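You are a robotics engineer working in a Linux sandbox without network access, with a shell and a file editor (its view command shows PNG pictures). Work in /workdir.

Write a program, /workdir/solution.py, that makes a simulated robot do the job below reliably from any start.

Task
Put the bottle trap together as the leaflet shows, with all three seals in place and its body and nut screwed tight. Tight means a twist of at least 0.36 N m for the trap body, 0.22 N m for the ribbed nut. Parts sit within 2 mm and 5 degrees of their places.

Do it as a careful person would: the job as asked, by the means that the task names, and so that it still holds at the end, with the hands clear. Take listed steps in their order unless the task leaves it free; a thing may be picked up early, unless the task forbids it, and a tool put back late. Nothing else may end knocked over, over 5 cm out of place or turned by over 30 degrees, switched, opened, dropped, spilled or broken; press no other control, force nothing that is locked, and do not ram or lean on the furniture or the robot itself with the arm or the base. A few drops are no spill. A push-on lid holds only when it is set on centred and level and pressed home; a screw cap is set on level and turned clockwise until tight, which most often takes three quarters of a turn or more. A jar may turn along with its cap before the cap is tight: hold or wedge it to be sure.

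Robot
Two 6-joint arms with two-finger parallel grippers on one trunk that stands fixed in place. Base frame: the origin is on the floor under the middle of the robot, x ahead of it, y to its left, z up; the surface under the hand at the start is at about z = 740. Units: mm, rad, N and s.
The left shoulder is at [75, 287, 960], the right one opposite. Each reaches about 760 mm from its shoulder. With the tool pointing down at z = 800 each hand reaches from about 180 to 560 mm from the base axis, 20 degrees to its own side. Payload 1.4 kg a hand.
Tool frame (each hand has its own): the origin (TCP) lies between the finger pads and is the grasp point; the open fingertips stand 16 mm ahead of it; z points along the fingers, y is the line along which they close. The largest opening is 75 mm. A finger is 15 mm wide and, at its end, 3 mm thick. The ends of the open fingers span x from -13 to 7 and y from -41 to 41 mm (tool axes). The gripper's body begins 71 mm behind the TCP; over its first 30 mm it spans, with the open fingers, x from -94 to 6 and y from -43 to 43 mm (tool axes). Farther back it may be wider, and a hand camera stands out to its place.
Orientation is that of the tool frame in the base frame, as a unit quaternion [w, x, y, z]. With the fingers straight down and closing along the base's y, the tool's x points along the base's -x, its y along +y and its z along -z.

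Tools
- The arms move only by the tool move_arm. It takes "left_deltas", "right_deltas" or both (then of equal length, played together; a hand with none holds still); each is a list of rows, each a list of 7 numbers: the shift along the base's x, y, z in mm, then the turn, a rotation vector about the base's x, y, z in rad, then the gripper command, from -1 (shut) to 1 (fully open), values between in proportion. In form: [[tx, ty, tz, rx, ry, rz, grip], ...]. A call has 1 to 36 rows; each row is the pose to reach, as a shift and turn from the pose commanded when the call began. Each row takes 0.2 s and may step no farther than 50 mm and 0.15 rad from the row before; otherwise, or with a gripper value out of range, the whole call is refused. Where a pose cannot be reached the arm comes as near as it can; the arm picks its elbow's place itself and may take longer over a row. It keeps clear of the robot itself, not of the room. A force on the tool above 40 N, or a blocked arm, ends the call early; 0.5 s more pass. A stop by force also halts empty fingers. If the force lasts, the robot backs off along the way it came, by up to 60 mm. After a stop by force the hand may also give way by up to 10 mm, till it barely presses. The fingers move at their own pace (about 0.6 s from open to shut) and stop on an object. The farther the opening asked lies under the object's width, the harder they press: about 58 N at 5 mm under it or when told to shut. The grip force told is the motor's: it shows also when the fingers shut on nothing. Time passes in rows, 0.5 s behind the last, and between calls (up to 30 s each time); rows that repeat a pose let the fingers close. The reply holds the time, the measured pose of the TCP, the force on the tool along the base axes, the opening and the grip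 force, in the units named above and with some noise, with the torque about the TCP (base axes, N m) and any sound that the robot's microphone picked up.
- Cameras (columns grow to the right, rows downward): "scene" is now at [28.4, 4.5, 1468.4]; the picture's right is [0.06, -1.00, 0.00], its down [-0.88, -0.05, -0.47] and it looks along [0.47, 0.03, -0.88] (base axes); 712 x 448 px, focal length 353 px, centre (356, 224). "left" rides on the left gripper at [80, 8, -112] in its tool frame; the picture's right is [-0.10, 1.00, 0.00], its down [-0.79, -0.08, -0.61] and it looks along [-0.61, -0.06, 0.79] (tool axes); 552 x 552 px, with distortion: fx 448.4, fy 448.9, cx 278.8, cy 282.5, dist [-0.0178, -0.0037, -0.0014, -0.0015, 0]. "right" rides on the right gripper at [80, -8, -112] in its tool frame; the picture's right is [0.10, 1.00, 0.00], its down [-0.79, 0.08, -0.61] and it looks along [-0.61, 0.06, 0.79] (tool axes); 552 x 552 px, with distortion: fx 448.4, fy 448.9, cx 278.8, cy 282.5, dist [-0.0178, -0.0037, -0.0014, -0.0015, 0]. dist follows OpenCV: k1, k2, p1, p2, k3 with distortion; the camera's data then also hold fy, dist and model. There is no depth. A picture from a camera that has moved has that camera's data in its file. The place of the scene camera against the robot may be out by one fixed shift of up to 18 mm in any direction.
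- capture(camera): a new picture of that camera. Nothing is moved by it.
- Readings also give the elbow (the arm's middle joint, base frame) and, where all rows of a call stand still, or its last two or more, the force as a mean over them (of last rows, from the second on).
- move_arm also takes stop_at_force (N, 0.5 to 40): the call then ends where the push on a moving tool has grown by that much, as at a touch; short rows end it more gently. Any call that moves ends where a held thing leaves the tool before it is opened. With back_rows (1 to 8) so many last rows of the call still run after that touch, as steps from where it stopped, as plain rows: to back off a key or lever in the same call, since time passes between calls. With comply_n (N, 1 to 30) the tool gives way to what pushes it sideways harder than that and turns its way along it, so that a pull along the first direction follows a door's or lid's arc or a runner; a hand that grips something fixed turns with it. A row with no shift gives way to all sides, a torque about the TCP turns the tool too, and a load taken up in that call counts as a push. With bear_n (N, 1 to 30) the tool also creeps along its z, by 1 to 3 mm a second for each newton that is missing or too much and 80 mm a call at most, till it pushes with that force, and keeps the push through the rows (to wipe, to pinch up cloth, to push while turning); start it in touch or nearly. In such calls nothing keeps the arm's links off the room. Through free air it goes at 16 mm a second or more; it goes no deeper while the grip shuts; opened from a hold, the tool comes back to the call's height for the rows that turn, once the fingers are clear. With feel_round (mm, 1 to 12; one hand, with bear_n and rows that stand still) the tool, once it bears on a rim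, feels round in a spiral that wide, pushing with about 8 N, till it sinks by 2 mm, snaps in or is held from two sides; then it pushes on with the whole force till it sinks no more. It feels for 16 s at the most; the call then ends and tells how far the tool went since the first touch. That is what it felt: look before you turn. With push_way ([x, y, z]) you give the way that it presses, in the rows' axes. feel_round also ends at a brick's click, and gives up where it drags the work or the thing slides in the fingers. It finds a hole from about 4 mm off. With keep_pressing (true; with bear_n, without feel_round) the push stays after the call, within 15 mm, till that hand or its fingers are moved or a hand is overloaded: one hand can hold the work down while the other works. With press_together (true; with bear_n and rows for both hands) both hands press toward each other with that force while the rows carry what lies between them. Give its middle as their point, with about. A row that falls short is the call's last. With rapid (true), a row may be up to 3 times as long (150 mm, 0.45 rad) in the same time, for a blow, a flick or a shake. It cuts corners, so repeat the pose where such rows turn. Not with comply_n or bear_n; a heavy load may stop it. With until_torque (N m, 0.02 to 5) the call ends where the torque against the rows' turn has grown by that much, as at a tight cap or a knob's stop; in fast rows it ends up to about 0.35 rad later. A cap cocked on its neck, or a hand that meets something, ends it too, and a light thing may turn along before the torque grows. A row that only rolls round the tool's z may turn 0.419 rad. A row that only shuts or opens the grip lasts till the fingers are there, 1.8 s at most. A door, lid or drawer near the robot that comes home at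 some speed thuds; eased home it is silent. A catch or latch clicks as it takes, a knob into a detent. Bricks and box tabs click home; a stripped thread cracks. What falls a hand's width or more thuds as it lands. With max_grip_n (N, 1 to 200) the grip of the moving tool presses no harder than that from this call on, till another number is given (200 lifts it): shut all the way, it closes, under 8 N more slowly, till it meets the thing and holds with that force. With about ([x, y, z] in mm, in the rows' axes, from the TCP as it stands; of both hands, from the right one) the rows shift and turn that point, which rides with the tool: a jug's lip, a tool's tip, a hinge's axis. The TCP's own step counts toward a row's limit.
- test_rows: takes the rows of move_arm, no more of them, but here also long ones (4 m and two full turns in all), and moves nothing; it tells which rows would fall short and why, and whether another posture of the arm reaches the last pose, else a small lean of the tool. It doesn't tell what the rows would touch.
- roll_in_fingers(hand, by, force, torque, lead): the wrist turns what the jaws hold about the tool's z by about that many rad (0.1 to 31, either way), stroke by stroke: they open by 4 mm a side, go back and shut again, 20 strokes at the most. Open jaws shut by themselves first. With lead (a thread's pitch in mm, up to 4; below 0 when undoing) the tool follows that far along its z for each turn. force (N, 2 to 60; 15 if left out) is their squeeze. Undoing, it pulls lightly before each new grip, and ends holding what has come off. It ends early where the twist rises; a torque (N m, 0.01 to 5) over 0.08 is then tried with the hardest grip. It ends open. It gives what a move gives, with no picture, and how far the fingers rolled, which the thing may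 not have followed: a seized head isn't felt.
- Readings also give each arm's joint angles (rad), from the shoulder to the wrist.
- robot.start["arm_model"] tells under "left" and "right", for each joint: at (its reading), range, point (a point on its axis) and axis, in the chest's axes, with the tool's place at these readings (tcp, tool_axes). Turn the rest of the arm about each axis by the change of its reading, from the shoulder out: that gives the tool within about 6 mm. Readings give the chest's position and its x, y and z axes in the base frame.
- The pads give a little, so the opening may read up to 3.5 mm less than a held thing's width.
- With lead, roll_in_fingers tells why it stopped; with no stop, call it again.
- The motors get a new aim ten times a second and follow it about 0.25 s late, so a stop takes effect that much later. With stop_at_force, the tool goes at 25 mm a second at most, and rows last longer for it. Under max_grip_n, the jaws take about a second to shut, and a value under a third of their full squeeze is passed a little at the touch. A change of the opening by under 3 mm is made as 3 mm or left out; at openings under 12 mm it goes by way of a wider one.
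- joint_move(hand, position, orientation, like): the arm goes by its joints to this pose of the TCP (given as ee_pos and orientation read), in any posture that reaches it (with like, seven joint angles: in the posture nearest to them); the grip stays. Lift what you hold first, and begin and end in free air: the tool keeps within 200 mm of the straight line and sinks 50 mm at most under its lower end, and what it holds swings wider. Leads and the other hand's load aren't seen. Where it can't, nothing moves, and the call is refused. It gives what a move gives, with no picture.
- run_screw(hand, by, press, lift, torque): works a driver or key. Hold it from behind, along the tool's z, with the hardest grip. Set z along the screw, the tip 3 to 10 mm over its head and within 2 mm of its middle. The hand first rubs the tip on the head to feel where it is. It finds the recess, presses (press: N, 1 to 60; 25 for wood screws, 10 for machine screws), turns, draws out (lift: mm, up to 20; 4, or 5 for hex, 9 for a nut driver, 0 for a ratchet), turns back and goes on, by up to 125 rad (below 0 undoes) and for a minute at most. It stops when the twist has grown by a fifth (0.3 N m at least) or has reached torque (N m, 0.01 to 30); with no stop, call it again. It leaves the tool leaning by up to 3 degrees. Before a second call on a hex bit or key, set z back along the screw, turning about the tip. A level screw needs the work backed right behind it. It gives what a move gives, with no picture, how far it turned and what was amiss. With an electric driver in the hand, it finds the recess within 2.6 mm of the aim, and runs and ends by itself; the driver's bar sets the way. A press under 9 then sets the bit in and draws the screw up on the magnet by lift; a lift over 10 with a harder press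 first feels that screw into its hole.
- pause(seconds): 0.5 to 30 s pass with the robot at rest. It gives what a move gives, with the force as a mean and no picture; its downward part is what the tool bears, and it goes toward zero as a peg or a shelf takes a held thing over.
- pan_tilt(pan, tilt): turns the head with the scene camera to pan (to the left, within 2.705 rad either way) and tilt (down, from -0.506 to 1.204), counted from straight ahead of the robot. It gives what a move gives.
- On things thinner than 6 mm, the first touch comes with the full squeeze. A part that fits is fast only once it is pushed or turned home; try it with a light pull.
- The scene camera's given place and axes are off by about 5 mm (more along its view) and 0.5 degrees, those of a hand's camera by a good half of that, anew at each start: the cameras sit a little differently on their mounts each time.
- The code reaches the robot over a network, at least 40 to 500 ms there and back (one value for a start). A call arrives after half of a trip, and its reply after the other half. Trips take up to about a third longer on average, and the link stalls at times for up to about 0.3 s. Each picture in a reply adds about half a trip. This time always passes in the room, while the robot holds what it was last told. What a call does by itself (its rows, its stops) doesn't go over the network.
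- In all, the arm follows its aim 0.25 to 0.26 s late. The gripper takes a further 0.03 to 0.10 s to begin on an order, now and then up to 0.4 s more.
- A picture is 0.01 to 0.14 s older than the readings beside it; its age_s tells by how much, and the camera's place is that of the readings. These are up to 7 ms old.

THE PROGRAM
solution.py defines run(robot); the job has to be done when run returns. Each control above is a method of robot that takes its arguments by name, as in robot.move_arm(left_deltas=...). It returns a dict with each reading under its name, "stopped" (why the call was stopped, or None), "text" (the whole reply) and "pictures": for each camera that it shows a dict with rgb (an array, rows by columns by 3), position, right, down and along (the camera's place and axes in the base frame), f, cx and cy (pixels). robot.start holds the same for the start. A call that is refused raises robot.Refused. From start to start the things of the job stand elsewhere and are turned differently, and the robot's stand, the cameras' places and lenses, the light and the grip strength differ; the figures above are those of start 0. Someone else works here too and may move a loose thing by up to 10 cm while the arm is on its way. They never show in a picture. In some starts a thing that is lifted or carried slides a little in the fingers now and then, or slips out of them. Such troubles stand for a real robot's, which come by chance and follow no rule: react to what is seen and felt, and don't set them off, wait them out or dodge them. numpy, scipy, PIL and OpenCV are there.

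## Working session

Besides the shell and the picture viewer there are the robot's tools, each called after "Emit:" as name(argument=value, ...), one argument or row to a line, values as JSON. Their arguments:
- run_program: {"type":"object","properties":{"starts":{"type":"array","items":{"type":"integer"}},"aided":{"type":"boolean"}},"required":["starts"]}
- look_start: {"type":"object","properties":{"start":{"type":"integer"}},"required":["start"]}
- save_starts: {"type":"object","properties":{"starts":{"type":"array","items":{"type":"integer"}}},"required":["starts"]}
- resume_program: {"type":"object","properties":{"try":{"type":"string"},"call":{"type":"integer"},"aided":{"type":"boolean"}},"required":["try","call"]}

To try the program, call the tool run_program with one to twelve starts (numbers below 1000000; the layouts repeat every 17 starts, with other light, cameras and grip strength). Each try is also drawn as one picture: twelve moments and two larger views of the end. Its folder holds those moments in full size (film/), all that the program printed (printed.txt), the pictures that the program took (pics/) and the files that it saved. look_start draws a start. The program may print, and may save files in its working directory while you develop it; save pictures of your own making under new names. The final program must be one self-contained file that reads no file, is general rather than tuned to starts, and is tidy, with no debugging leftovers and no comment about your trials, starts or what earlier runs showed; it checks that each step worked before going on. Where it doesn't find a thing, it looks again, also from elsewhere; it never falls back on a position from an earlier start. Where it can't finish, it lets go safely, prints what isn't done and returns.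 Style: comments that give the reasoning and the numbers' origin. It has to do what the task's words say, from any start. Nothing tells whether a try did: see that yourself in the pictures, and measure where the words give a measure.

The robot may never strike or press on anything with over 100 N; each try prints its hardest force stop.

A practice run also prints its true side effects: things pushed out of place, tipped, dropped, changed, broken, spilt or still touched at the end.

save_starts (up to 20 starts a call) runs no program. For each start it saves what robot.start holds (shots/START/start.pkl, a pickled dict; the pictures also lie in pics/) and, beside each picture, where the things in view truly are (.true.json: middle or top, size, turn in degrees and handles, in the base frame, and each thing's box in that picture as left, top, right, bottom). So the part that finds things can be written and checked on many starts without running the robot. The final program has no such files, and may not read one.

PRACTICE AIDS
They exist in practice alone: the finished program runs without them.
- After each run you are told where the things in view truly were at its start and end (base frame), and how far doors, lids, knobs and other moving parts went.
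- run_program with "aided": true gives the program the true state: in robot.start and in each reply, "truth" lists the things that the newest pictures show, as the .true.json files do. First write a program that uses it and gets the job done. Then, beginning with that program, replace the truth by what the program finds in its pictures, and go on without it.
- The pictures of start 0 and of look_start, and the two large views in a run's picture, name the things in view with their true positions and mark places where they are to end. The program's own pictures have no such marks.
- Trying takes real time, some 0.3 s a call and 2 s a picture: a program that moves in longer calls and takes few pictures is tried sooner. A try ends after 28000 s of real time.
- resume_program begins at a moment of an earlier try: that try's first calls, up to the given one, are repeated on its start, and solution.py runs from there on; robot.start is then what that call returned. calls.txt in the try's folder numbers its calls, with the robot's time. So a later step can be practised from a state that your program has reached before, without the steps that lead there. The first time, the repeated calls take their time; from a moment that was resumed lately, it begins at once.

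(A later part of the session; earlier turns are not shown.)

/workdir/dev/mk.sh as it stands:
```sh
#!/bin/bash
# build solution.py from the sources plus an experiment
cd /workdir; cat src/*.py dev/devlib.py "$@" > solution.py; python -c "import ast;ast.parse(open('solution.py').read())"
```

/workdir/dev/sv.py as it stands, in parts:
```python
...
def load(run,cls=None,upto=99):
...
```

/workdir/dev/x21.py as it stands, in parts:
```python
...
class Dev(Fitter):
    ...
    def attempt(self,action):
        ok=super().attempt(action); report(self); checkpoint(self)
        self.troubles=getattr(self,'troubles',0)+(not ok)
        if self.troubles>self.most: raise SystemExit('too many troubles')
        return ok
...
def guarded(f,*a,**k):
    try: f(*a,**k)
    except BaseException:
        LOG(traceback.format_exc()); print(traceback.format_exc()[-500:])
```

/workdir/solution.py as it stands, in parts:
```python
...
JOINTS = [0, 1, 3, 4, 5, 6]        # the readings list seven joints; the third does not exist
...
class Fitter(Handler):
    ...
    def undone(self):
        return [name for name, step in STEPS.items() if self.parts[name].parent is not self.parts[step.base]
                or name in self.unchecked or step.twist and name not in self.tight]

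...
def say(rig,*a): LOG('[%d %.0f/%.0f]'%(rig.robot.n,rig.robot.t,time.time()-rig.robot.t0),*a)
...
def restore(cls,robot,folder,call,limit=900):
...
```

```bash
cd /workdir && sed -n 1,340p src/i_job.py
```

```text
# ---------------------------------------------------------------------------------------------------------------
# The job.

# The leaflet's steps 2 to 8, after the cup has been stood up. Heights are those of the part's middle over that of
# its base: where its lower end comes to a narrow mouth, where it rests, and where it ends when screwed down.
# The twists (N m) are those asked for plus 0.2, twice what the joints' friction can add to the reading.
Step = collections.namedtuple("Step", "base mouths rest home twist")
STEPS = {
    "seal": Step("cup", [28.2], 17.4, 17.4, None),
    "body": Step("cup", [70.0], 65.3, 59.5, 0.36 + 0.2),
    "tube": Step("body", [89.5, 73.2], -11.5, -11.5, None),
    "cone": Step("body", [44.8], 41.2, 41.2, None),
    "nut": Step("body", [54.0], 45.6, 38.4, 0.22 + 0.2),
    "pipe": Step("body", [89.0], 69.7, 69.7, None),
    "washer": Step("pipe", [43.6], 38.0, 38.0, None),
}
PITCH = 3.0
# The outlet swings round with a thread that is being started: this far out, and 13 mm over this height.
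SWING, TALL = 59.0, BOARD_TOP + 50
HOLD = Grasp(-15.0, 55.5, 200, play=20)  # the cup by its ribs, against the twist


def clockwise(angles):
    return np.array([pose(rotation=turn(-Z * angle)) for angle in angles])


def height_over_cup(name):
    return 0.0 if name == "cup" else STEPS[name].home + height_over_cup(STEPS[name].base)


def lowest_held(name, tip):
    """How far down a part can be taken: to its rest, unless the fingertips come to the rim of its base before that."""
    return max(STEPS[name].rest - 1, PARTS[STEPS[name].base].half + 1.5 - tip)


class Fitter(Handler):
    def __init__(self, robot):
        super().__init__(robot)
        self.cup = self.parts["cup"]
        # Names of the parts whose threads hold, that are tight, and that have yet to be seen on their seats.
        self.caught, self.tight, self.unchecked = set(), set(), set()
        self.shaken = False

    def base(self, part):
        return self.parts[STEPS[part.name].base]

    def placing(self, part):
        """The part's pose in the axes of its base."""
        return inv(self.base(part).pose()) @ part.pose()

    def undone(self):
        return [name for name, step in STEPS.items() if self.parts[name].parent is not self.parts[step.base]
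                or name in self.unchecked or step.twist and name not in self.tight]

    def loose(self):
        """Names of the parts that lie on the assembly with nothing screwed on over them."""
        names = itertools.takewhile(lambda name: name not in self.caught, reversed(STEPS))
        return {name for name in names if self.parts[name].root() is self.cup}

    def pin(self, frame, reference, T, shifts, tilt):
        """Take in, as if measured, that the frame has about this place and axis in the reference's axes."""
        seen = coaxial(self.world.relative(frame, reference)[0], T)
        self.world.observe(frame, reference, seen, np.linalg.inv(spread_of(shifts, (tilt, tilt, 1000))))

    # -- Where to build

    def arc(self, hand, part, T, tool):
        """The tool's poses on the longest arc through which the hand can turn the part at pose T clockwise."""
        poses = T @ clockwise(np.arange(0, 4 * np.pi, 0.1)) @ tool
        able = self.ease(hand, poses, GRASPS[part.name][0].opening, [part, *self.family(self.cup)]) > 0.2
        return max(np.split(poses, np.flatnonzero(~able)), key=len)[1:]

    def due(self):
        """The parts to be fitted before the assembly is moved again, which is when one has been screwed on."""
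        names = self.undone()
        last = next((k for k, name in enumerate(names) if STEPS[name].twist), len(names))
        return [self.parts[name] for name in names[:last + 1]]

    def turn_worth(self, site):
        """How much of the wrist's 3.8 rad could be used to start the next thread with the cup at this pose."""
        part = self.due()[-1]
        if not STEPS[part.name].twist:
            return 0.0
        T = raised(site, height_over_cup(part.name) + 25)  # it is lifted after the turn
        return min(max(len(self.arc(hand, part, T, GRASPS[part.name][0].plumb)) for hand in self.hands) / 10, 3.8)

    def fetch_worth(self, site):
        """How well the parts that are due could be taken, and be fitted from there, with the cup at this pose."""
        truly, worth = (self.cup.parent, self.cup.local), 0.0
        self.cup.parent, self.cup.local = GROUND, site
        for part in self.due():
            step, here = STEPS[part.name], [part.pose()]
            low = lowest_held(part.name, GRASPS[part.name][0].tip) + 2
            if part.root() is not self.cup:
                plan, = self.plans(part, here, [raised(site, height_over_cup(step.base) + low)], step.mouths[0] + 20 - low)
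                take = plan.ease if plan.ease > 0.3 else self.plans(part, here, here, grasps=None)[0].ease
                worth += np.clip(plan.worth, 0, 0.8) + 6 * np.clip(take, 0, 0.3)
        self.cup.parent, self.cup.local = truly
        return worth

    def upright(self):
        tilt = angle_between(self.board.pose()[:3, 2], self.cup.pose()[:3, 2])
        return self.cup.known and not self.holder(self.cup) and tilt < 8 * DEG

    def stand_up(self):
        """Have the cup stand, with what is on it, where there is room and the next parts can be fitted."""
        hand, here, upright = self.holder(self.cup), inv(self.board.pose()) @ self.cup.pose(), self.upright()
        if upright and (self.loose() or any(each.load for each in self.hands)):
            return self.stands()  # moving it would spill what lies loose on it, or keep a busy hand waiting
        if not hand:
            self.put_down()
        handle = hand.load if hand else self.parts[next((name for name in ("nut", "body") if name in self.caught), "cup")]
        lift = (inv(self.cup.pose()) @ handle.pose())[2, 3]
        sites = self.stops(self.cup, 24)
        if hand:
            ease = np.array([self.roll_ease(hand, T, 25)[1].max() for T in raised(sites, lift)])
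        else:
            ease = np.array([plan.ease for plan in self.plans(handle, [handle.pose()], raised(sites, lift))])
        worth = 3 * np.clip(ease, 0, 0.5) - 10 * (ease < 0.05)
        if upright and (np.abs(here[:2, 3]) < BOARD.HALF - 35).all():  # staying is a little better than any move
            sites, worth = np.r_[sites, [self.cup.pose()]], np.r_[worth, 1.8]
        # Near the robot's middle line the second hand can come to look on.
        worth += np.minimum(self.room(self.cup, sites[:, :3, 3]), 100) / 70 - np.abs(sites[:, 1, 3]) / 300
        worth -= np.clip(SWING + 16 - self.room(self.cup, sites[:, :3, 3], TALL), 0, 30) / 6
        worth += [self.turn_worth(site) for site in sites]
        best = max(np.argsort(-worth)[:6], key=lambda k: worth[k] + self.fetch_worth(sites[k]))
        self.log("site", sites[best, :3, 3], self.room(self.cup, sites[best, None, :3, 3]), self.room(self.cup, sites[best, None, :3, 3], TALL), best, len(ease), worth[best])
        if best < len(ease):
            target = raised(sites[best], lift)
            self.set_down(hand or self.fetch(handle, target, 25), target)
            self.unchecked |= self.loose()
        self.stands()

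    def stands(self):
        """The cup is seen to stand; the board tells its height and tilt better than any picture."""
        here = inv(self.board.pose()) @ self.cup.pose()
        if not self.upright():
            raise Stuck("the cup does not stand")
        floor = min((0, TABLE - BOARD_TOP), key=lambda height: abs(here[2, 3] - self.cup.shape.half - height))
        self.pin(self.cup, self.board, pose((*here[:2, 3], floor + self.cup.shape.half)), (1000, 1000, 0.4), 0.2)
        self.cup.standing = True

    # -- Putting a part on

    def watch(self, hand, target, then=(), eye=None):
        """Bring the other hand's camera to look on. A camera judges depth poorly, so it goes to stand at right
        angles to this eye, or else to the working hand's."""
        other = self.other(hand)
        side = unit(np.cross(Z, (eye or hand.eye).pose()[:3, 3] - target))
        wish, stances = [0.6 * Z + side, 0.6 * Z - side], [hand.q, *(hand.solve(T) for T in then)]
        self.travel(other, self.viewpoints(other, target, (255, 290, 330, 380), wish, stances), first=False)

    def look_twice(self, hand, *things):
        """Look with both hands' cameras. Returns the better quality of each part."""
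        views = [self.look(each.name, *things) for each in (self.other(hand), hand)]
        self.log("looks", [(thing.name, [view[thing] and round(view[thing], 2) for view in views]) for thing in things])
        return {part: max(view[part] or 0 for view in views) for part in views[0]}

    def aimed_over(self, hand, height):
        """The tool's pose that has its part on the axis of that part's base, at this height."""
        return self.aimed(hand, self.base(hand.load).pose() @ pose(height * Z))

    def lower_end(self, part):
        """How far the part's lower end is off the axis of its base, and the standard deviation of that."""
        T, spread = self.world.expect(part, self.base(part))
        end = pose(-part.shape.half * Z)
        rate = adjoint(inv(end))[:2]
        return np.hypot(*(T @ end)[:2, 3]), np.sqrt(np.linalg.eigvalsh(rate @ spread @ rate.T)[-1])

    def align(self, hand, height):
        """Hold the part over its base at this height, centred to 0.8 mm: the closest fits have about that play.
        If the arm's scatter will not allow that, a little more has to do."""
        part, base, other = hand.load, self.base(hand.load), self.other(hand)
        for allowed in (0.8, 0.8, 0.8, 1.0, 1.2, 1.4, 1.6):
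            self.jolt(base, 1, 1)
            self.jolt(part, 1, 1.5)
            seen = self.look_twice(hand, base, part)
            if not any(seen[member] for member in self.family(base)):
                raise self.lose(base)
            self.log("end", part.name, *self.lower_end(part))
            # The hand's own camera may not see the end of a long part, and one view alone errs by up to 5 mm.
            if self.lower_end(part)[1] > 0.75 and self.placing(part)[2, 3] < height + 8:
                self.watch(hand, base.pose()[:3, 3] + base.shape.half * Z, [self.aimed_over(hand, self.lowest(hand))], other.eye)
                self.look(other.name, base, part)
                self.log("second", part.name, *self.lower_end(part), (other.eye.pose() - base.pose())[:3, 3])
            T = self.placing(part)
            self.log("align", part.name, T[:3, 3], (T @ [0, 0, -part.shape.half, 1])[:2], T[:2, 2] / DEG)
            if seen[part] and self.lower_end(part)[0] < allowed and T[2, 3] < height + 2 and T[2, 2] > np.cos(1.5 * DEG):
                return
            if seen[part]:
                self.settle(hand, self.aimed_over(hand, height), 0.6)
        raise Stuck("the %s could not be centred" % part.name)

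    def lower(self, hand, height):
        """Take the part down to this height. Tells whether it got there; on a rim the soft arm just lags behind."""
        self.glide(hand, self.aimed_over(hand, height), speed=30, free=False)
        self.log("lower", hand.load.name, height, self.placing(hand.load)[:3, 3], hand.force)
        return self.placing(hand.load)[2, 3] < height + 4

    def rock(self, hand, height, radius, degrees):
        """Aimed 4 mm under this height, the part's end goes three times round a circle, leaning outward."""
        part, a = hand.load, np.arange(1, 25) * np.pi / 4
        ways = np.c_[np.cos(a), np.sin(a), 0 * a] * np.minimum(np.minimum(a, 2 * (a[-1] - a)) / 4, 1)[:, None]
        end = self.base(part).pose() @ pose((height - 4 - part.shape.half) * Z)
        poses = [end @ pose(radius * way, turn(degrees * DEG * np.cross(Z, way))) @ pose(part.shape.half * Z) for way in ways]
        self.drive({hand: hand.solve(np.array([self.aimed(hand, T) for T in poses]))})

    def wiggle(self, hand, mouth):
        """Feel for the mouth on whose rim the part stands, and tell whether it went in."""
        part = hand.load
        self.rock(hand, mouth, 2, 3)
        self.jolt(self.base(part), 2, 1)
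        self.look_twice(hand, self.base(part), part)
        self.log("wiggle", part.name, mouth, self.placing(part)[:3, 3])
        return self.placing(part)[2, 3] < mouth - 2

    def lowest(self, hand):
        """How far down the part can be taken, as it sits in the fingers."""
        corners = np.array([(x, y * hand.opening / 2, 16) for x in (-7, 7) for y in (-1, 1)])
        return lowest_held(hand.load.name, moved(inv(hand.load.pose()) @ hand.pose(), corners)[:, 2].min())

    def insert(self, hand):
        """Bring the part through each mouth and as far down as the fingers can go."""
        name, mouths = hand.load.name, STEPS[hand.load.name].mouths
        if self.lowest(hand) > mouths[0]:  # a ring that has to fall all the way
            return self.align(hand, self.lowest(hand) + 0.5)
        for mouth in mouths:
            for _ in range(3):
                self.align(hand, mouth + 4.5)
                if self.lower(hand, max(mouth - 8, self.lowest(hand))) or self.wiggle(hand, mouth):
                    break
                self.glide(hand, self.aimed_over(hand, mouth + 4.5), speed=30)
            else:
                raise Stuck("the %s does not go in" % name)
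        if self.placing(hand.load)[2, 3] > self.lowest(hand) + 4 and not self.lower(hand, self.lowest(hand)):
            raise Stuck("the %s does not go down" % name)

    def put_on(self, part):
        base, low = self.base(part), lowest_held(part.name, GRASPS[part.name][0].tip) + 2
        rise = STEPS[part.name].mouths[0] + 20 - low
        hand = self.holder(part) or self.fetch(part, raised(base.pose(), low), rise)
        T = self.carry(hand, raised(base.pose(), low), rise)
        self.watch(hand, base.pose()[:3, 3] + base.shape.half * Z, [T, T @ STANDOFF])
        try:
            self.insert(hand)
        except Stuck:
            if hand.holds():
                self.glide(hand, self.aimed_over(hand, low + rise), speed=30)
            raise
        self.leave(hand)
        self.check_seat(hand, part)

    def leave(self, hand):
        """Let go of the part on its base and draw back. A ring can stay wedged on the finger that was in it, and is
        then put back and pried off against its base."""
        part, base = hand.load, self.base(hand.load)
        on_finger = pose(8 * np.sign(part.local[1, 3]) * Y) @ part.local
        self.unclasp(hand, hand.width + 16)
        for _ in range(3):
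            self.deposit(part)
            self.glide(hand, hand.pose() @ STANDOFF)
            if not GRASPS[part.name][0].wall:
                return
            fit = match(self.picture(hand.name), part.shape, inv(hand.eye.local) @ on_finger, spread_of(1, 3))
            self.log("clings", part.name, fit.quality)
            if fit.quality < 0.5:
                return
            hand.load = part
            part.reset(hand, hand.eye.local @ fit.pose, spread_of(1, 2))
            self.unchecked.discard(part.name)
            self.jolt(base, 5, 0)  # it may have been dragged along
            self.insert(hand)
            self.rock(hand, self.lowest(hand) - 2, 0, 6)
            hand.load = None
        self.deposit(part)

    def deposit(self, part):
        part.hang(self.base(part), 0)
        self.unchecked.add(part.name)

    def look_on(self, part, distance=210):
        """Bring both cameras to the part. Returns the nearer hand, which looks at it from 40 degrees off its axis."""
        target = part.pose()[:3, 3] + part.shape.half * Z
        hand = max(self.hands, key=lambda hand: hand.side * target[1])
        self.travel(hand, self.viewpoints(hand, target, (distance, distance + 50), Z - 0.8 * X))
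        self.watch(hand, target)
        return hand

    def seated(self, hand, part):
        """Whether the part is seen on its seat; it may be anywhere between there and where it was left."""
        base, T, rest = self.base(part), self.placing(part), STEPS[part.name].rest
        spread = spread_of((1.5, 1.5, 1.5 + abs(T[2, 3] - rest) / 2), (4, 4, 5))
        part.reset(base, between(T, coaxial(T, pose(rest * Z)), 0.7), spread)
        part.hang(GROUND, 0)
        self.unchecked.discard(part.name)
        self.jolt(base, 1.5, 2)
        # The tube vanishes in the body, so there only a clear sight of its flange above the rim speaks against it.
        hidden = part.name == "tube"
        seen = self.look_twice(hand, base) if hidden else self.look_twice(hand, base, part)
        T = self.placing(part)
        self.log("seat", part.name, seen[part], T[:3, 3] - rest * Z, T[:2, 2] / DEG)
        if not any(seen[member] for member in self.family(base)):
            if not seen[part]:
                self.deposit(part)
            raise self.lose(base)
        if hidden:
            return seen[part] < 0.55 or T[2, 3] < rest + 13
        if not seen[part]:
            raise self.lose(part)
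        return np.linalg.norm(T[:3, 3] - rest * Z) < 3 and T[2, 2] > np.cos(6 * DEG)

    def check_seat(self, hand, part):
        """A part that is not on its seat will be picked up again, unless it is a ring that two strokes bring home."""
        strokes = 2 * (GRASPS[part.name][0].wall > 0)
        while not self.seated(hand, part):
            # A washer that overhangs the rim only rocks under the fingertips.
            if not strokes or np.hypot(*self.placing(part)[:2, 3]) > (10 if part.name == "seal" else 4):
                raise Stuck("the %s is not on its seat" % part.name)
            hand, strokes = self.stroke(part), strokes - 1
        seat = coaxial(self.placing(part), pose(STEPS[part.name].rest * Z))
        part.reset(self.base(part), seat, spread_of((0.4, 0.4, 0.5), (0.7, 0.7, 3)))
        self.unchecked.clear()  # what lies under it is in place too

    def stroke(self, part):
        """Press shut fingertips on the side of a cocked ring that hangs on the rim, and draw it off: outward for the
        seal, which goes round its neck, and inward for the others. Returns the hand that did it."""
        base, T, wall = self.base(part), self.placing(part), GRASPS[part.name][0].wall
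        outward = 1 if part.name == "seal" else -1
        high = base.pose()[:3, :2] @ unit(-wall * T[:2, 2] - outward * T[:2, 3])
        axis = part.pose()[:3, 2]
        top = part.pose()[:3, 3] + wall * unit(high - (high @ axis) * axis) + part.shape.half * Z
        tilts = np.arange(-45, 46, 15) * DEG
        poses = np.array([pose(top) @ ROLLS @ pose(rotation=DOWN @ turn(Y * tilt)) @ pose((7 * np.sign(tilt), 0, -16))
                          for tilt in tilts])
        liking = 0.3 * np.abs(poses[..., :3, 1] @ high) - 0.2 * np.abs(tilts)[:, None]  # narrow side to the rim
        options = []
        for hand in self.hands:
            ease = self.access(hand, raised(poses, 5), (0, 0), 25, [part], not hand.load)
```

```bash
cd /workdir && sed -n 341,700p src/i_job.py; cat src/j_run.py
```

```text
            worth = np.where(ease > 0, ease + liking, -1)
            options.append((worth.max(), hand, poses.reshape(-1, 4, 4)[worth.argmax()]))
        worth, hand, T = max(options, key=lambda option: option[0])
        self.log("stroke", part.name, hand.name, worth, high, T[:3, 1], T[:3, 2])
        hand.grip, tool = -1.0 if worth > 0 else hand.grip, inv(part.pose()) @ T
        if worth <= 0 or not self.travel(hand, [hand.solve(T @ STANDOFF)], [T]):
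            raise Stuck("the %s lies askew and out of reach" % part.name)
        self.watch(hand, top, [T, raised(T, 40)])
        for height in (20, 6):
            self.jolt(part, 1, 1)
            self.look_twice(hand, base, part)
            self.settle(hand, raised(part.pose() @ tool, height), 1.0)
        pressed = raised(part.pose() @ tool, -3)  # about 1 N
        self.glide(hand, pressed, speed=30, free=False)
        draw = np.hypot(*self.placing(part)[:2, 3]) + 3.5  # to the middle, and what the arm's friction swallows
        self.glide(hand, pose(draw * outward * high) @ pressed, speed=30, free=False)
        self.glide(hand, raised(hand.pose(), 40))
        return hand

    # -- Screwing

    def start_thread(self, part):
        """Turn the part by one stroke while leaning on it. The light cup turns along, but by less, so that the thread
        catches; then all can be lifted by it."""
        grasp = GRASPS[part.name][0]
        arcs = {hand: self.arc(hand, part, part.pose(), grasp.plumb) for hand in self.hands}
        hand = max(self.hands, key=lambda hand: len(arcs[hand]) + 0.005 * hand.side * part.pose()[1, 3])
        if len(arcs[hand]) < 15:
            raise Stuck("no hand can turn the " + part.name)
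        self.close_in(hand, part, grasp, inv(part.pose()) @ arcs[hand][0], arcs[hand][::8])
        self.clasp(hand, part, grasp, 200)
        stood = self.cup.pose()
        self.pass_to(part, hand)
        q = hand.solve(stood @ clockwise(0.1 * np.arange(len(arcs[hand]))) @ inv(stood) @ hand.pose())
        q = q[hand.kin.leeway(q) > 0.02]
        # The joints are springs: each is aimed as far beyond as its share of 7 N takes.
        aims = q - 7e-3 * hand.kin.jacobian(q)[:, 2] / hand.STIFFNESS
        self.drive({hand: np.vstack([(hand.aim + aims[0]) / 2, aims[0], aims])})
        self.relax(hand)
        self.glide(hand, raised(hand.pose(), 25))
        self.check_thread(hand, stood)

    def check_thread(self, hand, stood):
        """The thread has caught if the cup has risen too from where it stood. Seen from the side, its height is good
        to 2 mm. If it has risen by less than the hand, the part has slid in the fingers and is put back."""
        part = hand.load
        self.watch(hand, stood[:3, 3] + 40 * Z)
        picture = self.picture(self.other(hand).name)
        self.measure(picture, self.board)
        view, spread = inv(picture.eye.pose()), spread_of((2, 2, 4), 2)
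        fit = max((match(picture, self.cup.shape, view @ between(self.cup.pose(), stood, share), spread,
                         self.blockers(view, self.cup)) for share in (0, 0.5, 1)), key=lambda fit: fit.quality)
        seen = inv(view) @ fit.pose if fit.quality > 0.35 else self.cup.pose()
        rose, slid = (seen - stood)[2, 3], (self.cup.pose() - seen)[2, 3]
        self.log("lifted", part.name, fit.quality, rose, slid)
        if rose < 5:
            part.hang(hand, spread_of((0, 0, 3), 0))
            self.cup.reset(GROUND, coaxial(stood, raised(seen, -rose)), spread_of((3, 3, 1), (1, 1, 10)))
        else:
            self.caught.add(part.name)
            part.doubt(spread_of((0, 0, 1.5), 0))
            if slid > 6:
                self.cup.reset(hand, inv(hand.pose()) @ raised(self.cup.pose(), -slid), spread_of(2, 2))
        if part.name == "nut":  # the body has turned along by an unknown angle
            self.find_outlet([picture, self.picture(hand.name)], ROLLS, -np.inf)
        if rose >= 5 and slid > 6:
            self.set_down(hand, stood)

    def present(self, hand):
        """Hold the assembly aslant before the chest, and take its cup with the other hand."""
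        part, other = hand.load, self.other(hand)
        tool = inv(self.cup.pose()) @ hand.pose()
        options = []
        for x, y, z, lean, way in itertools.product((380, 420), (40, 80), (910, 940), (50, 65), (120, 135)):
            T = pose((x, -hand.side * y, z), turn(Z * hand.side * way * DEG) @ turn(Y * lean * DEG))
            arc, ease = self.arc(hand, part, T, tool), self.access(other, T @ HOLD.level, HOLD.span, 0, self.family(part))
            if len(arc):
                leeway = min(hand.kin.leeway(hand.solve(arc[len(arc) // 2])), other.kin.leeway(other.solve(T @ HOLD.level[ease.argmax()])))
                options.append((min(len(arc) / 38, 1) + ease.max() + leeway, arc[0], T @ HOLD.level))
        _, T, holds = max(options, key=lambda option: option[0])
        if not self.travel(hand, [hand.solve(T)]):
            raise Stuck("no way to hold the trap up")
        holds = self.cup.pose() @ HOLD.level
        ease = self.access(other, holds, HOLD.span, 0, self.family(part)) + np.minimum(other.kin.leeway(other.solve(holds)), 0.6)
        self.log("station", _, self.cup.pose()[:3, 3], self.cup.pose()[:3, 2], ease.max())
        self.close_in(other, self.cup, HOLD, HOLD.level[ease.argmax()])
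        self.clasp(other, self.cup, HOLD, HOLD.force)
        self.pass_to(self.cup, other)

    def roll_path(self, hand, T, axis, way):
        """Joint angles at every 0.02 rad while the tool turns from pose T about the axis, as far as the wrist goes."""
        q = hand.solve(axis @ clockwise(way * 0.02 * np.arange(300)) @ inv(axis) @ T)
        return q[:20 + np.argmax(hand.kin.leeway(q[20:]) < 0.05)]

    def regrip(self, hand, part):
        """Turn the open hand back and take the part again."""
        grasp = GRASPS[part.name][0]
        self.jolt(self.cup, 1, 4)  # a stroke swings the cup in the other hand's fingers by some degrees
        self.look_twice(hand, self.cup, part)
        path = self.roll_path(hand, coaxial(hand.pose(), part.pose() @ grasp.plumb), part.pose(), -1)
        self.follow({hand: np.vstack([hand.q, path[::4]])})
        self.clasp(hand, part, grasp, 200)

    def wind(self, hand, part):
        """Turn the part till its twist is reached or the wrist is at its end, and tell which. It runs on till the
        torque rises, and is then tightened in steps, reading the twist at both wrists."""
        axis, wanted = part.pose(), STEPS[part.name].twist
        path = self.roll_path(hand, hand.pose(), axis, 1)
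        k, twist = 0, 0.0
        while twist < wanted and k < len(path) - 1:
            if twist < 0.15 and k < len(path) - 6:
                self.drive({hand: path[k + 5::5]}, until_torque=0.2)
                k = np.abs(path[:, 5] - hand.q[5]).argmin()
            # Thread and arms together give way by a radian for 1.6 to 2.5 N m.
            k = min(k + int(np.clip((wanted - twist) / 2.5 / 0.02, 1, 6)), len(path) - 1)
            self.drive({hand: path[[k, k]]})
            twist = (hand.moment - self.other(hand).moment) @ axis[:3, 2] / 2
            self.log("wind", k * 0.02 / DEG, twist, hand.moment @ axis[:3, 2])
        turned = abs(hand.q[5] - path[0, 5])
        part.local = part.local @ pose(-PITCH * turned / (2 * np.pi) * Z, turn(-Z * turned))
        part.doubt(spread_of((0, 0, 0.3), (0, 0, 4)))
        return twist >= wanted

    def tighten(self, part):
        if not any(hand.load is self.cup for hand in self.hands):
            self.present(self.holder(part))
        hand, keeper = sorted(self.hands, key=lambda hand: hand.load is self.cup)
        for _ in range(8):  # about four strokes are needed
            if not hand.load:
                self.regrip(hand, part)
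            if self.wind(hand, part):
                break
            self.unclasp(hand, GRASPS[part.name][0].opening)
        else:
            raise Stuck("the %s does not get tight" % part.name)
        self.relax(hand)
        self.hand_over(keeper)
        # A thread that has been started askew gets tight early.
        self.log("tight", part.name, part.local[:3, 3])
        home = coaxial(part.local, pose(STEPS[part.name].home * Z))
        part.reset(part.parent, home, spread_of((0.3, 0.3, 1.5), (0.3, 0.3, 6)))
        self.look_twice(hand, self.cup, part)
        self.log("home", part.name, part.local[:3, 3])
        if part.local[2, 3] > (home[2, 3] + STEPS[part.name].rest) / 2:
            raise Stuck("the %s binds before it is home" % part.name)
        self.pin(part, part.parent, home, 0.3, 0.3)
        self.tight.add(part.name)

    def hand_over(self, keeper):
        """Leave the assembly to the hand that turned it."""
        self.unclasp(keeper, HOLD.opening)
        self.pass_to(self.cup, self.other(keeper))
        self.glide(keeper, keeper.pose() @ STANDOFF)

    # -- The whole

    def take_stock(self):
        """After a mishap: see what the hands still hold."""
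        self.take_reply(self.robot.pause(seconds=1))
        dropped = {hand: hand.load for hand in self.hands if hand.load and not hand.holds()}
        for hand in dropped:
            hand.load = None
        for part in dropped.values():
            if self.holder(part):
                self.pass_to(part, self.holder(part))
            else:
                self.lose(part)
        for hand, part in dropped.items():
            self.fingers(hand, GRASPS[part.name][0].opening)

    def find_on_base(self, part):
        """A part that fell on its base may be on its seat, or lean in the mouth with its end some 8 mm under the rim."""
        base, step, half = self.base(part), STEPS[part.name], part.shape.half
        hand, pictures = self.look_on(base, 300), []
        self.jolt(base, 4, 0)
        if not any(map(self.look_twice(hand, base).get, self.family(base))):
            raise self.lose(base)
        for each in (hand, self.other(hand)):
            pictures.append(self.picture(each.name))
            pictures[-1].view = inv(each.eye.pose()) @ self.board.pose()
        leans = [np.eye(3)] + [R @ turn(X * tilt * DEG) for tilt in (12, 24, 36, 48) for R in yaws(12)]
        poses = [pose(step.rest * Z)] + [pose((step.mouths[0] - half) * Z, R) @ pose(max(half - 8, 0) * Z) for R in leans]
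        guesses = [Guess(part, coaxial(part.pose(), base.pose() @ T)) for T in poses]
        for picture in pictures + pictures[:1]:
            for guess in guesses:
                self.test(guess, picture, True)
            guesses = sorted(guesses, key=Guess.score)[-8:]
        self.log("on base", part.name, [round(g.score(), 2) for g in guesses], (inv(base.pose()) @ guesses[-1].pose)[:3, 3] - step.rest * Z, (inv(base.pose()) @ guesses[-1].pose)[:2, 2] / DEG)
        if guesses[-1].score() > 0.47:
            self.put_on_map(part, guesses[-1].pose)
        elif part.name == "tube" and self.grey_inside(pictures[0]):
            self.put_on_map(part, base.pose() @ poses[0])
        if part.known and np.linalg.norm(self.placing(part)[:3, 3] - step.rest * Z) < 12:
            self.deposit(part)

    def grey_inside(self, picture):
        """Whether the tube is in the body. That makes the mouth some 8 % bluer than its rim; empty, it is 10 % redder."""
        body = self.parts["body"]
        view, circle = inv(picture.eye.pose()) @ body.pose(), ROLLS[:, :3, 0]
        tints = []
        for radii in ((4, 8, 11, 14), (21,)):
            u, v = picture.project(moved(view, np.vstack([r * circle + body.shape.half * Z for r in radii]))).astype(int).T
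            red, _, blue = picture.rgb[v, u].mean(axis=0)
            tints.append(blue / red)
        self.log("tint", tints[0] / tints[1], angle_between(inv(view)[:3, 3] - 41 * Z, Z) / DEG)
        return tints[0] > tints[1]

    def audit(self):
        """A part that two pictures in a row should have shown, and did not, has been moved."""
        for part in self.parts.values():
            if part.misses > 1 and part.known:
                self.log("audit", part.name)
                part.misses = 0
                if part.name in self.loose():
                    self.unchecked.add(part.name)
                else:
                    self.lose(part)

    def recover(self, lost):
        """Find the parts that have not been seen yet, else the first of the lost ones."""
        new, part, body = [part for part in lost if part.lost_at is None], lost[0], self.parts["body"]
        if new:
            return self.find(new)
        if part.name == self.undone()[0] and self.upright():
            x, y, z = moved(inv(self.base(part).pose()), part.lost_at)
            if np.hypot(x, y) < 60 and z > STEPS[part.name].rest - 10:
                self.find_on_base(part)
        if not part.known:
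            self.find([body if part is body.root() else part], part.lost_at)  # the body hides the cup under it
        if part is self.cup and self.loose():
            # A part on a thread is tried by turning it. It covers the others, which stay in unless all falls over.
            if not (self.upright() and any(STEPS[name].twist for name in self.loose())):
                self.unchecked |= self.loose()
            if self.upright():
                self.stands()
        if self.cup.standing and len(lost) == 1 and "nut" not in self.caught:
            self.make_room()

    def make_room(self):
        """Move the tall parts away that have come to stand where the outlet is yet to swing."""
        for part in (self.parts["tube"], self.parts["pipe"]):
            skin = self.skin([part], GROUND)
            near = np.linalg.norm((skin - self.cup.pose()[:3, 3])[:, :2], axis=1) < SWING + 5
            if part.name in self.undone()[1:] and (near & (skin[:, 2] > TALL)).any():
                self.put_down()
                stops = self.stops(part, 4)
                plan, stop = max(zip(self.plans(part, [part.pose()], stops, grasps=None), stops),
                                 key=lambda move: move[0].worth)
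                self.log("make room", part.name, plan.ease, stop[:3, 3])
                if plan.ease > 0:
                    self.set_down(self.pick(part, plan), stop)

    def advance(self):
        """Do the first thing that is still to do."""
        self.audit()
        part = self.parts[self.undone()[0]]
        lost = [other for other in self.parts.values() if other is other.root() and not other.known]
        if not self.leaflet.known:
            self.begin()
        elif lost:
            self.recover(lost)
        elif self.unchecked:
            top = self.parts[max(self.unchecked, key=list(STEPS).index)]
            self.check_seat(self.look_on(top), top)
        elif part.name in self.caught and self.holder(part):
            self.tighten(part)
        elif not self.cup.standing:
            self.stand_up()
        elif part.parent is self.base(part):
            self.start_thread(part)
        else:
            self.put_on(part)

    def put_down(self):
        """Put down whatever is held."""
        for hand in self.hands:
            if hand.load is self.cup and self.other(hand).load:
                self.hand_over(hand)
        for hand in self.hands:
            if hand.load:
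                stops = self.stops(hand.load, 14, 4)
                ease = np.array([self.roll_ease(hand, T, 25)[1].max() for T in stops])
                self.set_down(hand, stops[np.argmax(np.minimum(ease, 0.1 + 0.4 * stops[:, 2, 2]))])  # standing, if it can

    def start_afresh(self):
        """Empty the hands and think again about where the cup should stand."""
        self.cup.standing = False
        self.put_down()

    def let_go(self):
        """The last resort: sink straight down till hand or load nearly touches something, and open."""
        for hand in self.hands:
            if hand.load:
                poses = np.array([raised(hand.pose(), -depth) for depth in range(0, 300, 4)])
                q = hand.solve(poses)
                clear = (self.clearance(hand, q, cargo=self.cargo(hand)) > 0) & (hand.kin.leeway(q) > 0)
                self.glide(hand, poses[max(clear.argmin() - 1, 0)], speed=30)
                self.release(hand)

    def attempt(self, action):
        """Tells whether the action went through. After one that did not, stock is taken first."""
        try:
            if self.shaken:
                self.take_stock()
            self.shaken = False
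            action()
        except (Stuck, self.robot.Refused, ValueError) as mishap:
            print("Mishap:", mishap)
            self.log("TROUBLE", repr(mishap), isinstance(mishap, ValueError) and traceback.format_exc())
            self.shaken = True
        return not self.shaken

    def finish(self):
        """Leave nothing in the hands, and take them away."""
        for part in self.parts.values():
            part.found = True  # nothing more is sought, so what is missing is taken to be where it was last
        if not (self.attempt(self.put_down) or self.attempt(self.put_down)):
            self.attempt(self.let_go)
        self.attempt(lambda: self.park(*self.hands))

    def work(self):
        mishaps = in_a_row = 0
        while self.undone() and mishaps < 15:
            in_a_row = 0 if self.attempt(self.advance) else in_a_row + 1
            mishaps += in_a_row > 0
            if in_a_row and in_a_row % 2 == 0:
                self.attempt(self.start_afresh)
        self.finish()


def run(robot):
    fitter = Fitter(robot)
    fitter.work()
    undone = fitter.undone()
    print("Not done: fitting the " + ", the ".join(undone) if undone else "The trap is assembled and tight.")
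```

```bash
cd /workdir && cat dev/devlib.py; for f in x21 x22 x32 x33 x34; do echo "## $f"; cat dev/$f.py; done; cat dev/mis.sh dev/near.sh dev/lg.sh
```

```text
# ---- development only
import pickle,time,os,traceback
np.set_printoptions(precision=1,suppress=True,linewidth=200)
NAMES={'trap cup':'cup','cup seal':'seal','trap body':'body','dip tube':'tube','cone washer':'cone','ribbed nut':'nut','inlet pipe':'pipe','flat washer':'washer','trap parts board':'board'}
SS=np.array([1,1,1,DEG,DEG,DEG])
def LOG(*a):
    with open('log.txt','a') as f: print(*[round(float(x),2) if isinstance(x,(float,np.floating)) else x for x in a],file=f)
class Recorder:
    def __init__(s,robot,limit=900,keep=True):
        s.r=robot; s.start=robot.start; s.n=0; s.limit=limit; s.truth={}; s.t=0; s.t0=time.time(); s.keep=keep; s.Refused=robot.Refused
        s.note('start',{},robot.start)
    def note(s,name,kw,r):
        s.t=r.get('time_s',s.t)
        for t in r.get('truth',[]):
            if t['name'] in NAMES: s.truth[NAMES[t['name']]]=dict(t,n=s.n)
        if s.keep:
            with open('replies.pkl','ab') as f: pickle.dump((name,kw,dict(r)),f)
        ex=[l for l in r.get('text','').split('\n') if l and not l.startswith(('left_','right_','chest','head','time_s','left joints','right joints'))]
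        if ex and name not in('capture','start'): LOG('   TEXT',s.n,ex)
    def __getattr__(s,name):
        if name.startswith('__') or name=='r': raise AttributeError(name)
        def call(**kw):
            s.n+=1
            if s.n>s.limit: raise SystemExit('too many calls')
            r=getattr(s.r,name)(**kw); s.note(name,kw,r); return r
        return call
def say(rig,*a): LOG('[%d %.0f/%.0f]'%(rig.robot.n,rig.robot.t,time.time()-rig.robot.t0),*a)
Rig.log=say
def truepose(n,t):
    if n=='board': return pose(t['centre'][:2]+[750],turn(Z*t['yaw']*DEG))
    R=turn(Z*t['yaw']*DEG)@turn(X*t['tilt']*DEG)
    return pose(t['centre']-13.5*R[:,0]*(n=='body'),R)
def priors(rig):
    tr=rig.robot.truth
    D=rig.board.pose()@inv(truepose('board',tr['board']))
    for n,p in rig.parts.items():
        if n in tr:
            T=D@truepose(n,tr[n]); p.reset(GROUND,T,level_spread(T,4,1 if n=='body' else .5,3 if n=='body' else .3,3)); p.found=True
def tru(rig,*names):
    say(rig,'TRUTH',*['%s %s tilt %s yaw %s @%d;'%(n,t['centre'],t['tilt'],t['yaw'],t['n']) for n in names for t in [rig.robot.truth[n]]])
_mask=Rig.mask
def _keep(self,picture):
    _mask(self,picture); self.last_picture=picture
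Rig.mask=_keep
_look=Rig.look
def _looked(self,camera,*things,**kw):
    r=_look(self,camera,*things,**kw); P=self.last_picture
    im=np.clip(P.rgb*(150/max(np.percentile(P.rgb,90),1)),0,255).astype(np.uint8); im=cv2.resize(im,None,fx=2,fy=2)
    view=inv(P.eye.pose())
    for t in [self.board,*self.parts.values()]:
        if t.known:
            for u,v in Outline(P,t.shape,view@t.pose(),self.blockers(view,t)).pixels:
                cv2.circle(im,(int(round(2*u+.5)),int(round(2*v+.5))),1,(0,255,0) if r.get(t) else (255,0,255),-1)
    cv2.imwrite('o%03d.jpg'%self.robot.n,im[:,:,::-1],[1,85])
    with open('looks.pkl','ab') as f: pickle.dump(dict(n=self.robot.n,camera=camera,f=P.f,centre=P.centre,rgb=P.rgb.astype(np.float16),free=np.packbits(P.free),poses={k:view@t.pose() for k,t in self.parts.items() if t.known},quality={t.name:q for t,q in r.items()}),f)
    return r
Rig.look=_looked
def frames(rig):
    d={'ground':GROUND,'board':rig.board,'leaflet':rig.leaflet,**rig.parts}
    for h in rig.hands: d.update({h.name:h,h.name+'_base':h.base})
    d.update({k+'_eye':e for k,e in rig.eyes.items()})
    return d
def checkpoint(rig):
    F=frames(rig); name={id(v):k for k,v in F.items()}
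    def pack(o): return {k:('@',name[id(v)]) if id(v) in name else v for k,v in vars(o).items() if id(v) in name or v is None or isinstance(v,(set,np.ndarray,float,int,bool,np.floating,np.bool_))}
    st={k:pack(o) for k,o in F.items()}; st['rig']=pack(rig)
    pickle.dump((st,rig.world.cov,rig.robot.n,rig.robot.truth),open('cp%03d.pkl'%rig.robot.n,'wb')); say(rig,'CHECKPOINT')
def restore(cls,robot,folder,call,limit=900):
    st,cov,n,truth=pickle.load(open('/workdir/runs/%s/cp%03d.pkl'%(folder,call),'rb'))
    k=folder.split('start')[1]; first=pickle.load(open('/workdir/runs/%s/start.pkl'%folder,'rb'))
    rec=Recorder(robot,limit); rec.start=first; rec.n=n; rec.truth=truth
    pickle.dump(first,open('start.pkl','wb'))
    rig=cls(rec); F=frames(rig); F['rig']=rig
    for k,d in st.items():
        for a,v in d.items(): setattr(F[k],a,F[v[1]] if isinstance(v,tuple) else v)
    rig.world.cov=cov
    for h in rig.hands: h.tool=None
    return rig
def fresh(cls,robot,limit=900):
    pickle.dump(dict(robot.start),open('start.pkl','wb'))
    return cls(Recorder(robot,limit))
## x21
def report(rig):
    tr=rig.robot.truth
    if 'cup' not in tr: return
    say(rig,'TRUTH',*['%s %s t%s @%d;'%(n,[int(v) for v in t['centre']],t['tilt'],t['n']) for n,t in tr.items() if n!='board' and t['n']>=rig.robot.n-4])
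class Dev(Fitter):
    most=4
    def attempt(self,action):
        ok=super().attempt(action); report(self); checkpoint(self)
        self.troubles=getattr(self,'troubles',0)+(not ok)
        if self.troubles>self.most: raise SystemExit('too many troubles')
        return ok
def job(rig):
    rig.work(); print('undone',rig.undone())
    import resource; say(rig,'END',rig.undone(),'MEM',resource.getrusage(0).ru_maxrss/1e3,'CPU',time.process_time())
def guarded(f,*a,**k):
    try: f(*a,**k)
    except BaseException:
        LOG(traceback.format_exc()); print(traceback.format_exc()[-500:])
## x22
def run(robot):
    guarded(job,fresh(Dev,robot,900))
## x32
def part(rig):
    rig.shaken=True
    while 'body' not in rig.caught:
        rig.attempt(rig.advance)
def run(robot):
    guarded(part,restore(Dev,robot,'041_start109',116))
## x33
class Dropper(Dev):
    """lets parts fall now and then"""
    most=9; chance=0.035; left=3; rng=None
    def drive(self,aims,**o):
        if self.rng is None: self.rng=np.random.default_rng(int(abs(self.robot.start['left_ft_force'][0]*100+self.robot.start['left_ee_pos'][0]*1000)))
        held=[h for h in self.hands if h.load]
        if len(held)==1 and held[0] in aims and held[0].load.root().parent is held[0] and self.left and not o and len(aims[held[0]])>3 and held[0].holds():
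            h=held[0]
            if self.rng.random()<self.chance:
                self.left-=1; rows=aims[h]; k=int(self.rng.integers(3,len(rows)+1))
                self.robot.inject=(h.name,(h.width+14)/37.5-1)
                self.log('INJECT',h.load.name,k,len(rows),h.load.pose()[:3,3],h.load.pose()[:3,2])
                Dev.drive(self,{h:np.vstack([rows[:min(k,34)],rows[min(k,34)-1]])}); self.robot.inject=None
                return Dev.drive(self,{h:h.aim[None]})
        return Dev.drive(self,aims,**o)
class Injector(Recorder):
    inject=None
    def move_arm(s,**kw):
        if s.inject:
            for row in kw[s.inject[0]+'_deltas'][-3:]: row[6]=min(1,s.inject[1])
        try: return Recorder.__getattr__(s,'move_arm')(**kw)
        finally: s.inject=None
Recorder_=Recorder
def run(robot):
    pickle.dump(dict(robot.start),open('start.pkl','wb'))
    guarded(job,Dropper(Injector(robot,1100)))
## x34
def part(rig):
    rig.shaken=True
    while 'tube' in rig.undone(): rig.attempt(rig.advance)
def run(robot):
    guarded(part,restore(Dev,robot,'044_start105',251))
#!/bin/bash
# mishaps and their recoveries in a batch
for d in /workdir/runs/$1; do echo "== ${d##*/}"; awk '/TROUBLE/{t=1} t && /INJECT|TROUBLE|found|on base|tint|make room|audit/ || /INJECT|left the tool/' $d/log.txt | sed -E 's/^\[([0-9]+) [0-9/]+\]/\1/; s/ +/ /g; s/np.float64//g; s/Stuck//; s/ False$//; s/\[\(0\..*//' | cut -c1-${2:-130} | head -${3:-24}; done
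#!/bin/bash
# near misses of a batch
for d in /workdir/runs/$1_*; do echo "== ${d##*/}"; grep -hE "wiggle|stroke|wide|audit|TROUBLE|clings.* 0\.[4-9]|relay|outlet|TEXT.*(stop|thud|crack)|lifted" $d/log.txt | grep -v "TEXT.*until_torque\|TEXT.*torque" | sed -E 's/^\[([0-9]+) [0-9/]+\]/\1/; s/ +/ /g' | cut -c1-${2:-70} | head -${3:-14} | tr '\n' '|'; echo; done
#!/bin/bash
# lg.sh run from to
awk -v a=${2:-0} -v b=${3:-9999} '{ if (match($0,/^\[[0-9]+/)) n=substr($0,2,RLENGTH-1)+0; if (n>=a && n<=b) print }' /workdir/runs/$1/log.txt | grep -v "CHECKPOINT" | cut -c1-${4:-250}
```

```bash
cd /workdir && dev/mis.sh '046_*' | cut -c1-200 | head -90; ls runs/046_start130 | head -30
```

```text
== 046_start128
 TEXT 39 ['stopped in row 5 (left hand): the held thing left the tool; the commanded pose is now the measured one']
39 TROUBLE ('a part slipped out of the fingers')
48 found cup 0.65 [-111.6 107.4 22.5] [ 0.1 0.1 10. ] 
280 TROUBLE ('stopped in row 3 (right hand): the force on the tool passed its limit at 40 N (the readings are from after the stop)
295 TROUBLE ('the body is not where it was')
296 TROUBLE ('no way to take the nut to its place')
306 found body 0.47 [167. 28.3 89.1] [ 0.2 -0. 10. ] []
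420 INJECT pipe 4 4 [386.7 15.1 931. ] [ 0. -0. 1.]
422 TROUBLE ('a part slipped out of the fingers')
431 on base pipe [0.58, 0.59, 0.59, 0.59, 0.59, 0.59, 0.59, 0.59] [ 1.9 -1. -0.9] [0.9 0. ]
444 INJECT washer 4 5 [ 397.1 -225.8 761.5] [ 0. -0. 1.]
446 TROUBLE ('a part slipped out of the fingers')
450 found washer 0.9 [194.7 -55.3 14.3] [ 0.5 0.2 10. ] []
== 046_start129
79 INJECT body 5 5 [465.9 330.2 779.9] [-0.1 1. -0. ]
81 TROUBLE ('a part slipped out of the fingers')
87 found body 0.67 [-197. 102. 26.2] [-0.1 10. -0.2] 
93 INJECT body 5 5 [465.8 319.6 778.8] [-0. 1. -0.]
95 TROUBLE ('a part slipped out of the fingers')
101 found body 0.64 [-188.1 98.9 28.2] [ 2.5 9.7 -0.6] 
 TEXT 146 ['stopped in row 5 (right hand): the held thing left the tool; the commanded pose is now the measured one']
146 TROUBLE ('a part slipped out of the fingers')
154 found body 0.6 [154.9 17.3 93.2] [-0. 0.1 10. ] []
435 INJECT washer 4 4 [412. -13.7 954.9] [-0. -0. 1.]
437 TROUBLE ('a part slipped out of the fingers')
445 on base washer [0.86, 0.87, 0.87, 0.87, 0.87, 0.87, 0.87, 0.87] [ 0.7 -0.1 -1.3] [0.7 0. ]
== 046_start130
137 INJECT body 3 5 [432.7 93.6 842. ] [0. 0. 1.]
139 TROUBLE ('a part slipped out of the fingers')
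145 found body 0.58 [ 20.9 -49.1 93.8] [ 0.1 0. 10. ] 
149 TROUBLE ('the body is not on its seat')
168 TROUBLE ('the cup is not where it was')
227 TROUBLE ('not found: cup')
268 found cup 0.51 [-196.6 -6.4 27.7] [-0. -0.2 10. ] 
286 TROUBLE ('the cup is not where it was')
347 TROUBLE ('not found: cup')
392 found cup 0.44 [-31. -48.5 27.6] [-0.8 0.7 -9.9] 
396 TROUBLE ('the seal is not where it was')
452 TROUBLE ('not found: seal')
512 TROUBLE ('not found: seal')
570 TROUBLE ('not found: seal')
== 046_start131
74 INJECT body 5 5 [404.9 245.9 778.9] [-0. 1. -0.]
76 TROUBLE ('a part slipped out of the fingers')
82 found body 0.59 [-216.1 -19.2 29.8] [-0.6 10. -0.5] 
280 INJECT nut 3 4 [375.3 4.3 894.3] [ 0. -0. 1.]
282 TROUBLE ('a part slipped out of the fingers')
291 on base nut [0.56, 0.56, 0.56, 0.56, 0.56, 0.56, 0.56, 0.56] [1.5 0.5 1.1] [-1.4 -0.6]
291 audit cone
== 046_start132
69 INJECT body 4 4 [397.9 92.7 850.9] [ 0. -0. 1.]
71 TROUBLE ('a part slipped out of the fingers')
80 on base body [0.59, 0.59, 0.59, 0.59, 0.59, 0.59, 0.59, 0.59] [-1.6 0.3 1.1] [0.2 0. ]
156 INJECT tube 5 5 [543.7 99.5 797.8] [-0. 0. 1.]
158 TROUBLE ('a part slipped out of the fingers')
166 found tube 0.57 [-19.6 90. 48.2] [-0.1 -0. 10. ] []
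236 TROUBLE ('the nut is not where it was')
242 found nut 0.66 [110.3 28.1 8.2] [-0. 0. 10.] 
283 INJECT nut 3 5 [366.9 89.9 880.4] [ 0. -0. 1.]
285 TROUBLE ('a part slipped out of the fingers')
317 found body 0.41 [ -9.2 -87.5 87.9] [-0. -0.1 10. ] 
== 046_start133
242 TROUBLE ('the cone is not on its seat')
262 INJECT cone 4 4 [445.3 167.6 885.9] [-0. 0. 1.]
264 TROUBLE ('a part slipped out of the fingers')
324 TROUBLE ('not found: cone')
383 TROUBLE ('not found: cone')
448 TROUBLE ('not found: cone')
504 TROUBLE ('not found: cone')
561 TROUBLE ('not found: cone')
621 TROUBLE ('not found: cone')
679 TROUBLE ('not found: cone')
738 TROUBLE ('not found: cone')
== 046_start134
79 TROUBLE ('a part slipped out of the fingers')
81 audit pipe
83 found seal 0.82 [-115. -48.8 9.8] [-0.1 -0.1 10. ] 
87 found pipe 0.63 [ 16.8 -18.8 39.4] [ 0. 0. 10.] []
104 INJECT seal 4 4 [ 419.5 -147.5 824.4] [ 0. -0. 1.]
106 TROUBLE ('a part slipped out of the fingers')
115 on base seal [0.66, 0.67, 0.67, 0.67, 0.67, 0.68, 0.68, 0.68] [-0.2 0.2 -0.7] [0.2 1.7]
214 INJECT body 11 11 [383.7 30.9 920.7] [-0.4 -0.7 0.5]
216 TROUBLE ('a part slipped out of the fingers')
223 found body 0.61 [-58.2 -56.3 88.2] [-0.1 -0. 10. ] []
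311 INJECT nut 9 9 [388.6 -14.7 780. ] [0. 0. 1.]
313 TROUBLE ('a part slipped out of the fingers')
321 on base nut [0.33, 0.34, 0.34, 0.34, 0.34, 0.4, 0.4, 0.42] [ 0.9 2. -18.5] [-1.8 18.5]
335 found nut 0.72 [-18.4 74.9 9.4] [ 0. 0.2 10. ] 
== 046_start135
calls.txt
cp013.pkl
cp039.pkl
cp055.pkl
cp092.pkl
cp127.pkl
cp139.pkl
cp145.pkl
cp149.pkl
cp154.pkl
cp168.pkl
cp227.pkl
cp236.pkl
cp268.pkl
cp272.pkl
cp286.pkl
cp347.pkl
cp356.pkl
cp392.pkl
cp396.pkl
cp452.pkl
cp453.pkl
cp512.pkl
cp570.pkl
film
film.png
log.txt
looks.pkl
o041.jpg
o043.jpg
```

```bash
cd /workdir && cat > dev/x35.py <<'EOF'
CASES=[('046_start130',139,lambda r:'body' in r.tight),('046_start132',285,lambda r:'nut' in r.tight),('046_start133',264,lambda r:'cone' not in r.undone())]
def part(rig,done):
    rig.shaken=True
    while not done(rig): rig.attempt(rig.advance)
    say(rig,'DONE')
def run(robot):
    def off(c):
        st=pickle.load(open('/workdir/runs/%s/cp%03d.pkl'%c[:2],'rb'))[0]
        return sum(np.abs(st[h]['q']-np.array(robot.start[h+'_joint angles'])[JOINTS]).sum() for h in('left','right'))
    c=min(CASES,key=off)
    guarded(part,restore(Dev,robot,c[0],c[1]),c[2])
EOF
dev/mk.sh dev/x21.py dev/x35.py; cp -r src dev/src_047; python -m pyflakes solution.py 2>/dev/null | head
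```

```text
(no output)
```

Emit:
resume_program(
  try="046_start130",
  call=139,
  aided=true,
)

```text
start 130: the program ran to its end; ended at 430 s after 54 calls; force stops 0; side effects: trap body is still touched; picture: runs/047_start130/film.png
truly, at the start (base frame, mm): trap cup middle [558.0, 138.0, 777.0], turned -15.0 degrees; cup seal middle [438.0, 232.0, 761.0], turned -93.0 degrees; dip tube middle [587.0, 61.0, 798.0], turned 87.0 degrees; cone washer middle [425.0, 12.0, 763.0], turned -93.0 degrees; inlet pipe middle [358.0, -146.0, 791.0], turned 59.0 degrees; flat washer middle [420.0, -78.0, 761.0], turned -93.0 degrees; trap body middle [332.0, 168.0, 772.0], turned 82.0 degrees; ribbed nut middle [350.0, 262.0, 758.0], turned 106.0 degrees; trap parts board middle [481.0, 114.0, 752.0], turned -93.0 degrees
truly, at the end (base frame, mm): trap cup middle [422.0, -71.0, 899.0], turned -135.0 degrees; cup seal middle [415.0, -57.0, 906.0], turned -74.0 degrees; dip tube middle [587.0, 61.0, 798.0], turned 87.0 degrees; cone washer middle [425.0, 12.0, 763.0], turned -93.0 degrees; inlet pipe middle [358.0, -146.0, 791.0], turned 59.0 degrees; flat washer middle [420.0, -78.0, 761.0], turned -93.0 degrees; trap body middle [404.0, -27.0, 937.0], turned -17.0 degrees; ribbed nut middle [349.0, 262.0, 758.0], turned 106.0 degrees; trap parts board middle [481.0, 114.0, 752.0], turned -93.0 degrees; trap leaflet middle [831.0, 61.0, 873.0], turned -87.0 degrees
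```

Emit:
resume_program(
  try="046_start132",
  call=285,
  aided=true,
)

```text
start 132: the program ran to its end; ended at 754 s after 59 calls; force stops 0; side effects: trap nut is still touched; picture: runs/048_start132/film.png
truly, at the start (base frame, mm): trap cup middle [397.0, 102.0, 777.0], turned -68.0 degrees; cup seal middle [403.0, 213.0, 761.0], turned -92.0 degrees; dip tube middle [543.0, 111.0, 798.0], turned 164.0 degrees; cone washer middle [396.0, -7.0, 763.0], turned -92.0 degrees; inlet pipe middle [576.0, -29.0, 791.0], turned 153.0 degrees; flat washer middle [393.0, -97.0, 761.0], turned -92.0 degrees; trap body middle [564.0, 287.0, 776.0], turned -40.0 degrees; ribbed nut middle [496.0, 46.0, 759.0], turned 169.0 degrees; trap parts board middle [450.0, 96.0, 752.0], turned -92.0 degrees
truly, at the end (base frame, mm): trap cup middle [373.0, -53.0, 910.0], turned -110.0 degrees; cup seal middle [363.0, -43.0, 918.0], turned -148.0 degrees; dip tube middle [343.0, -25.0, 935.0], turned -74.0 degrees; cone washer middle [311.0, 5.0, 964.0], turned 4.0 degrees; inlet pipe middle [576.0, -29.0, 791.0], turned 153.0 degrees; flat washer middle [393.0, -97.0, 761.0], turned -92.0 degrees; trap body middle [344.0, -8.0, 939.0], turned 57.0 degrees; ribbed nut middle [313.0, 3.0, 963.0], turned 106.0 degrees; trap parts board middle [450.0, 96.0, 752.0], turned -92.0 degrees
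```

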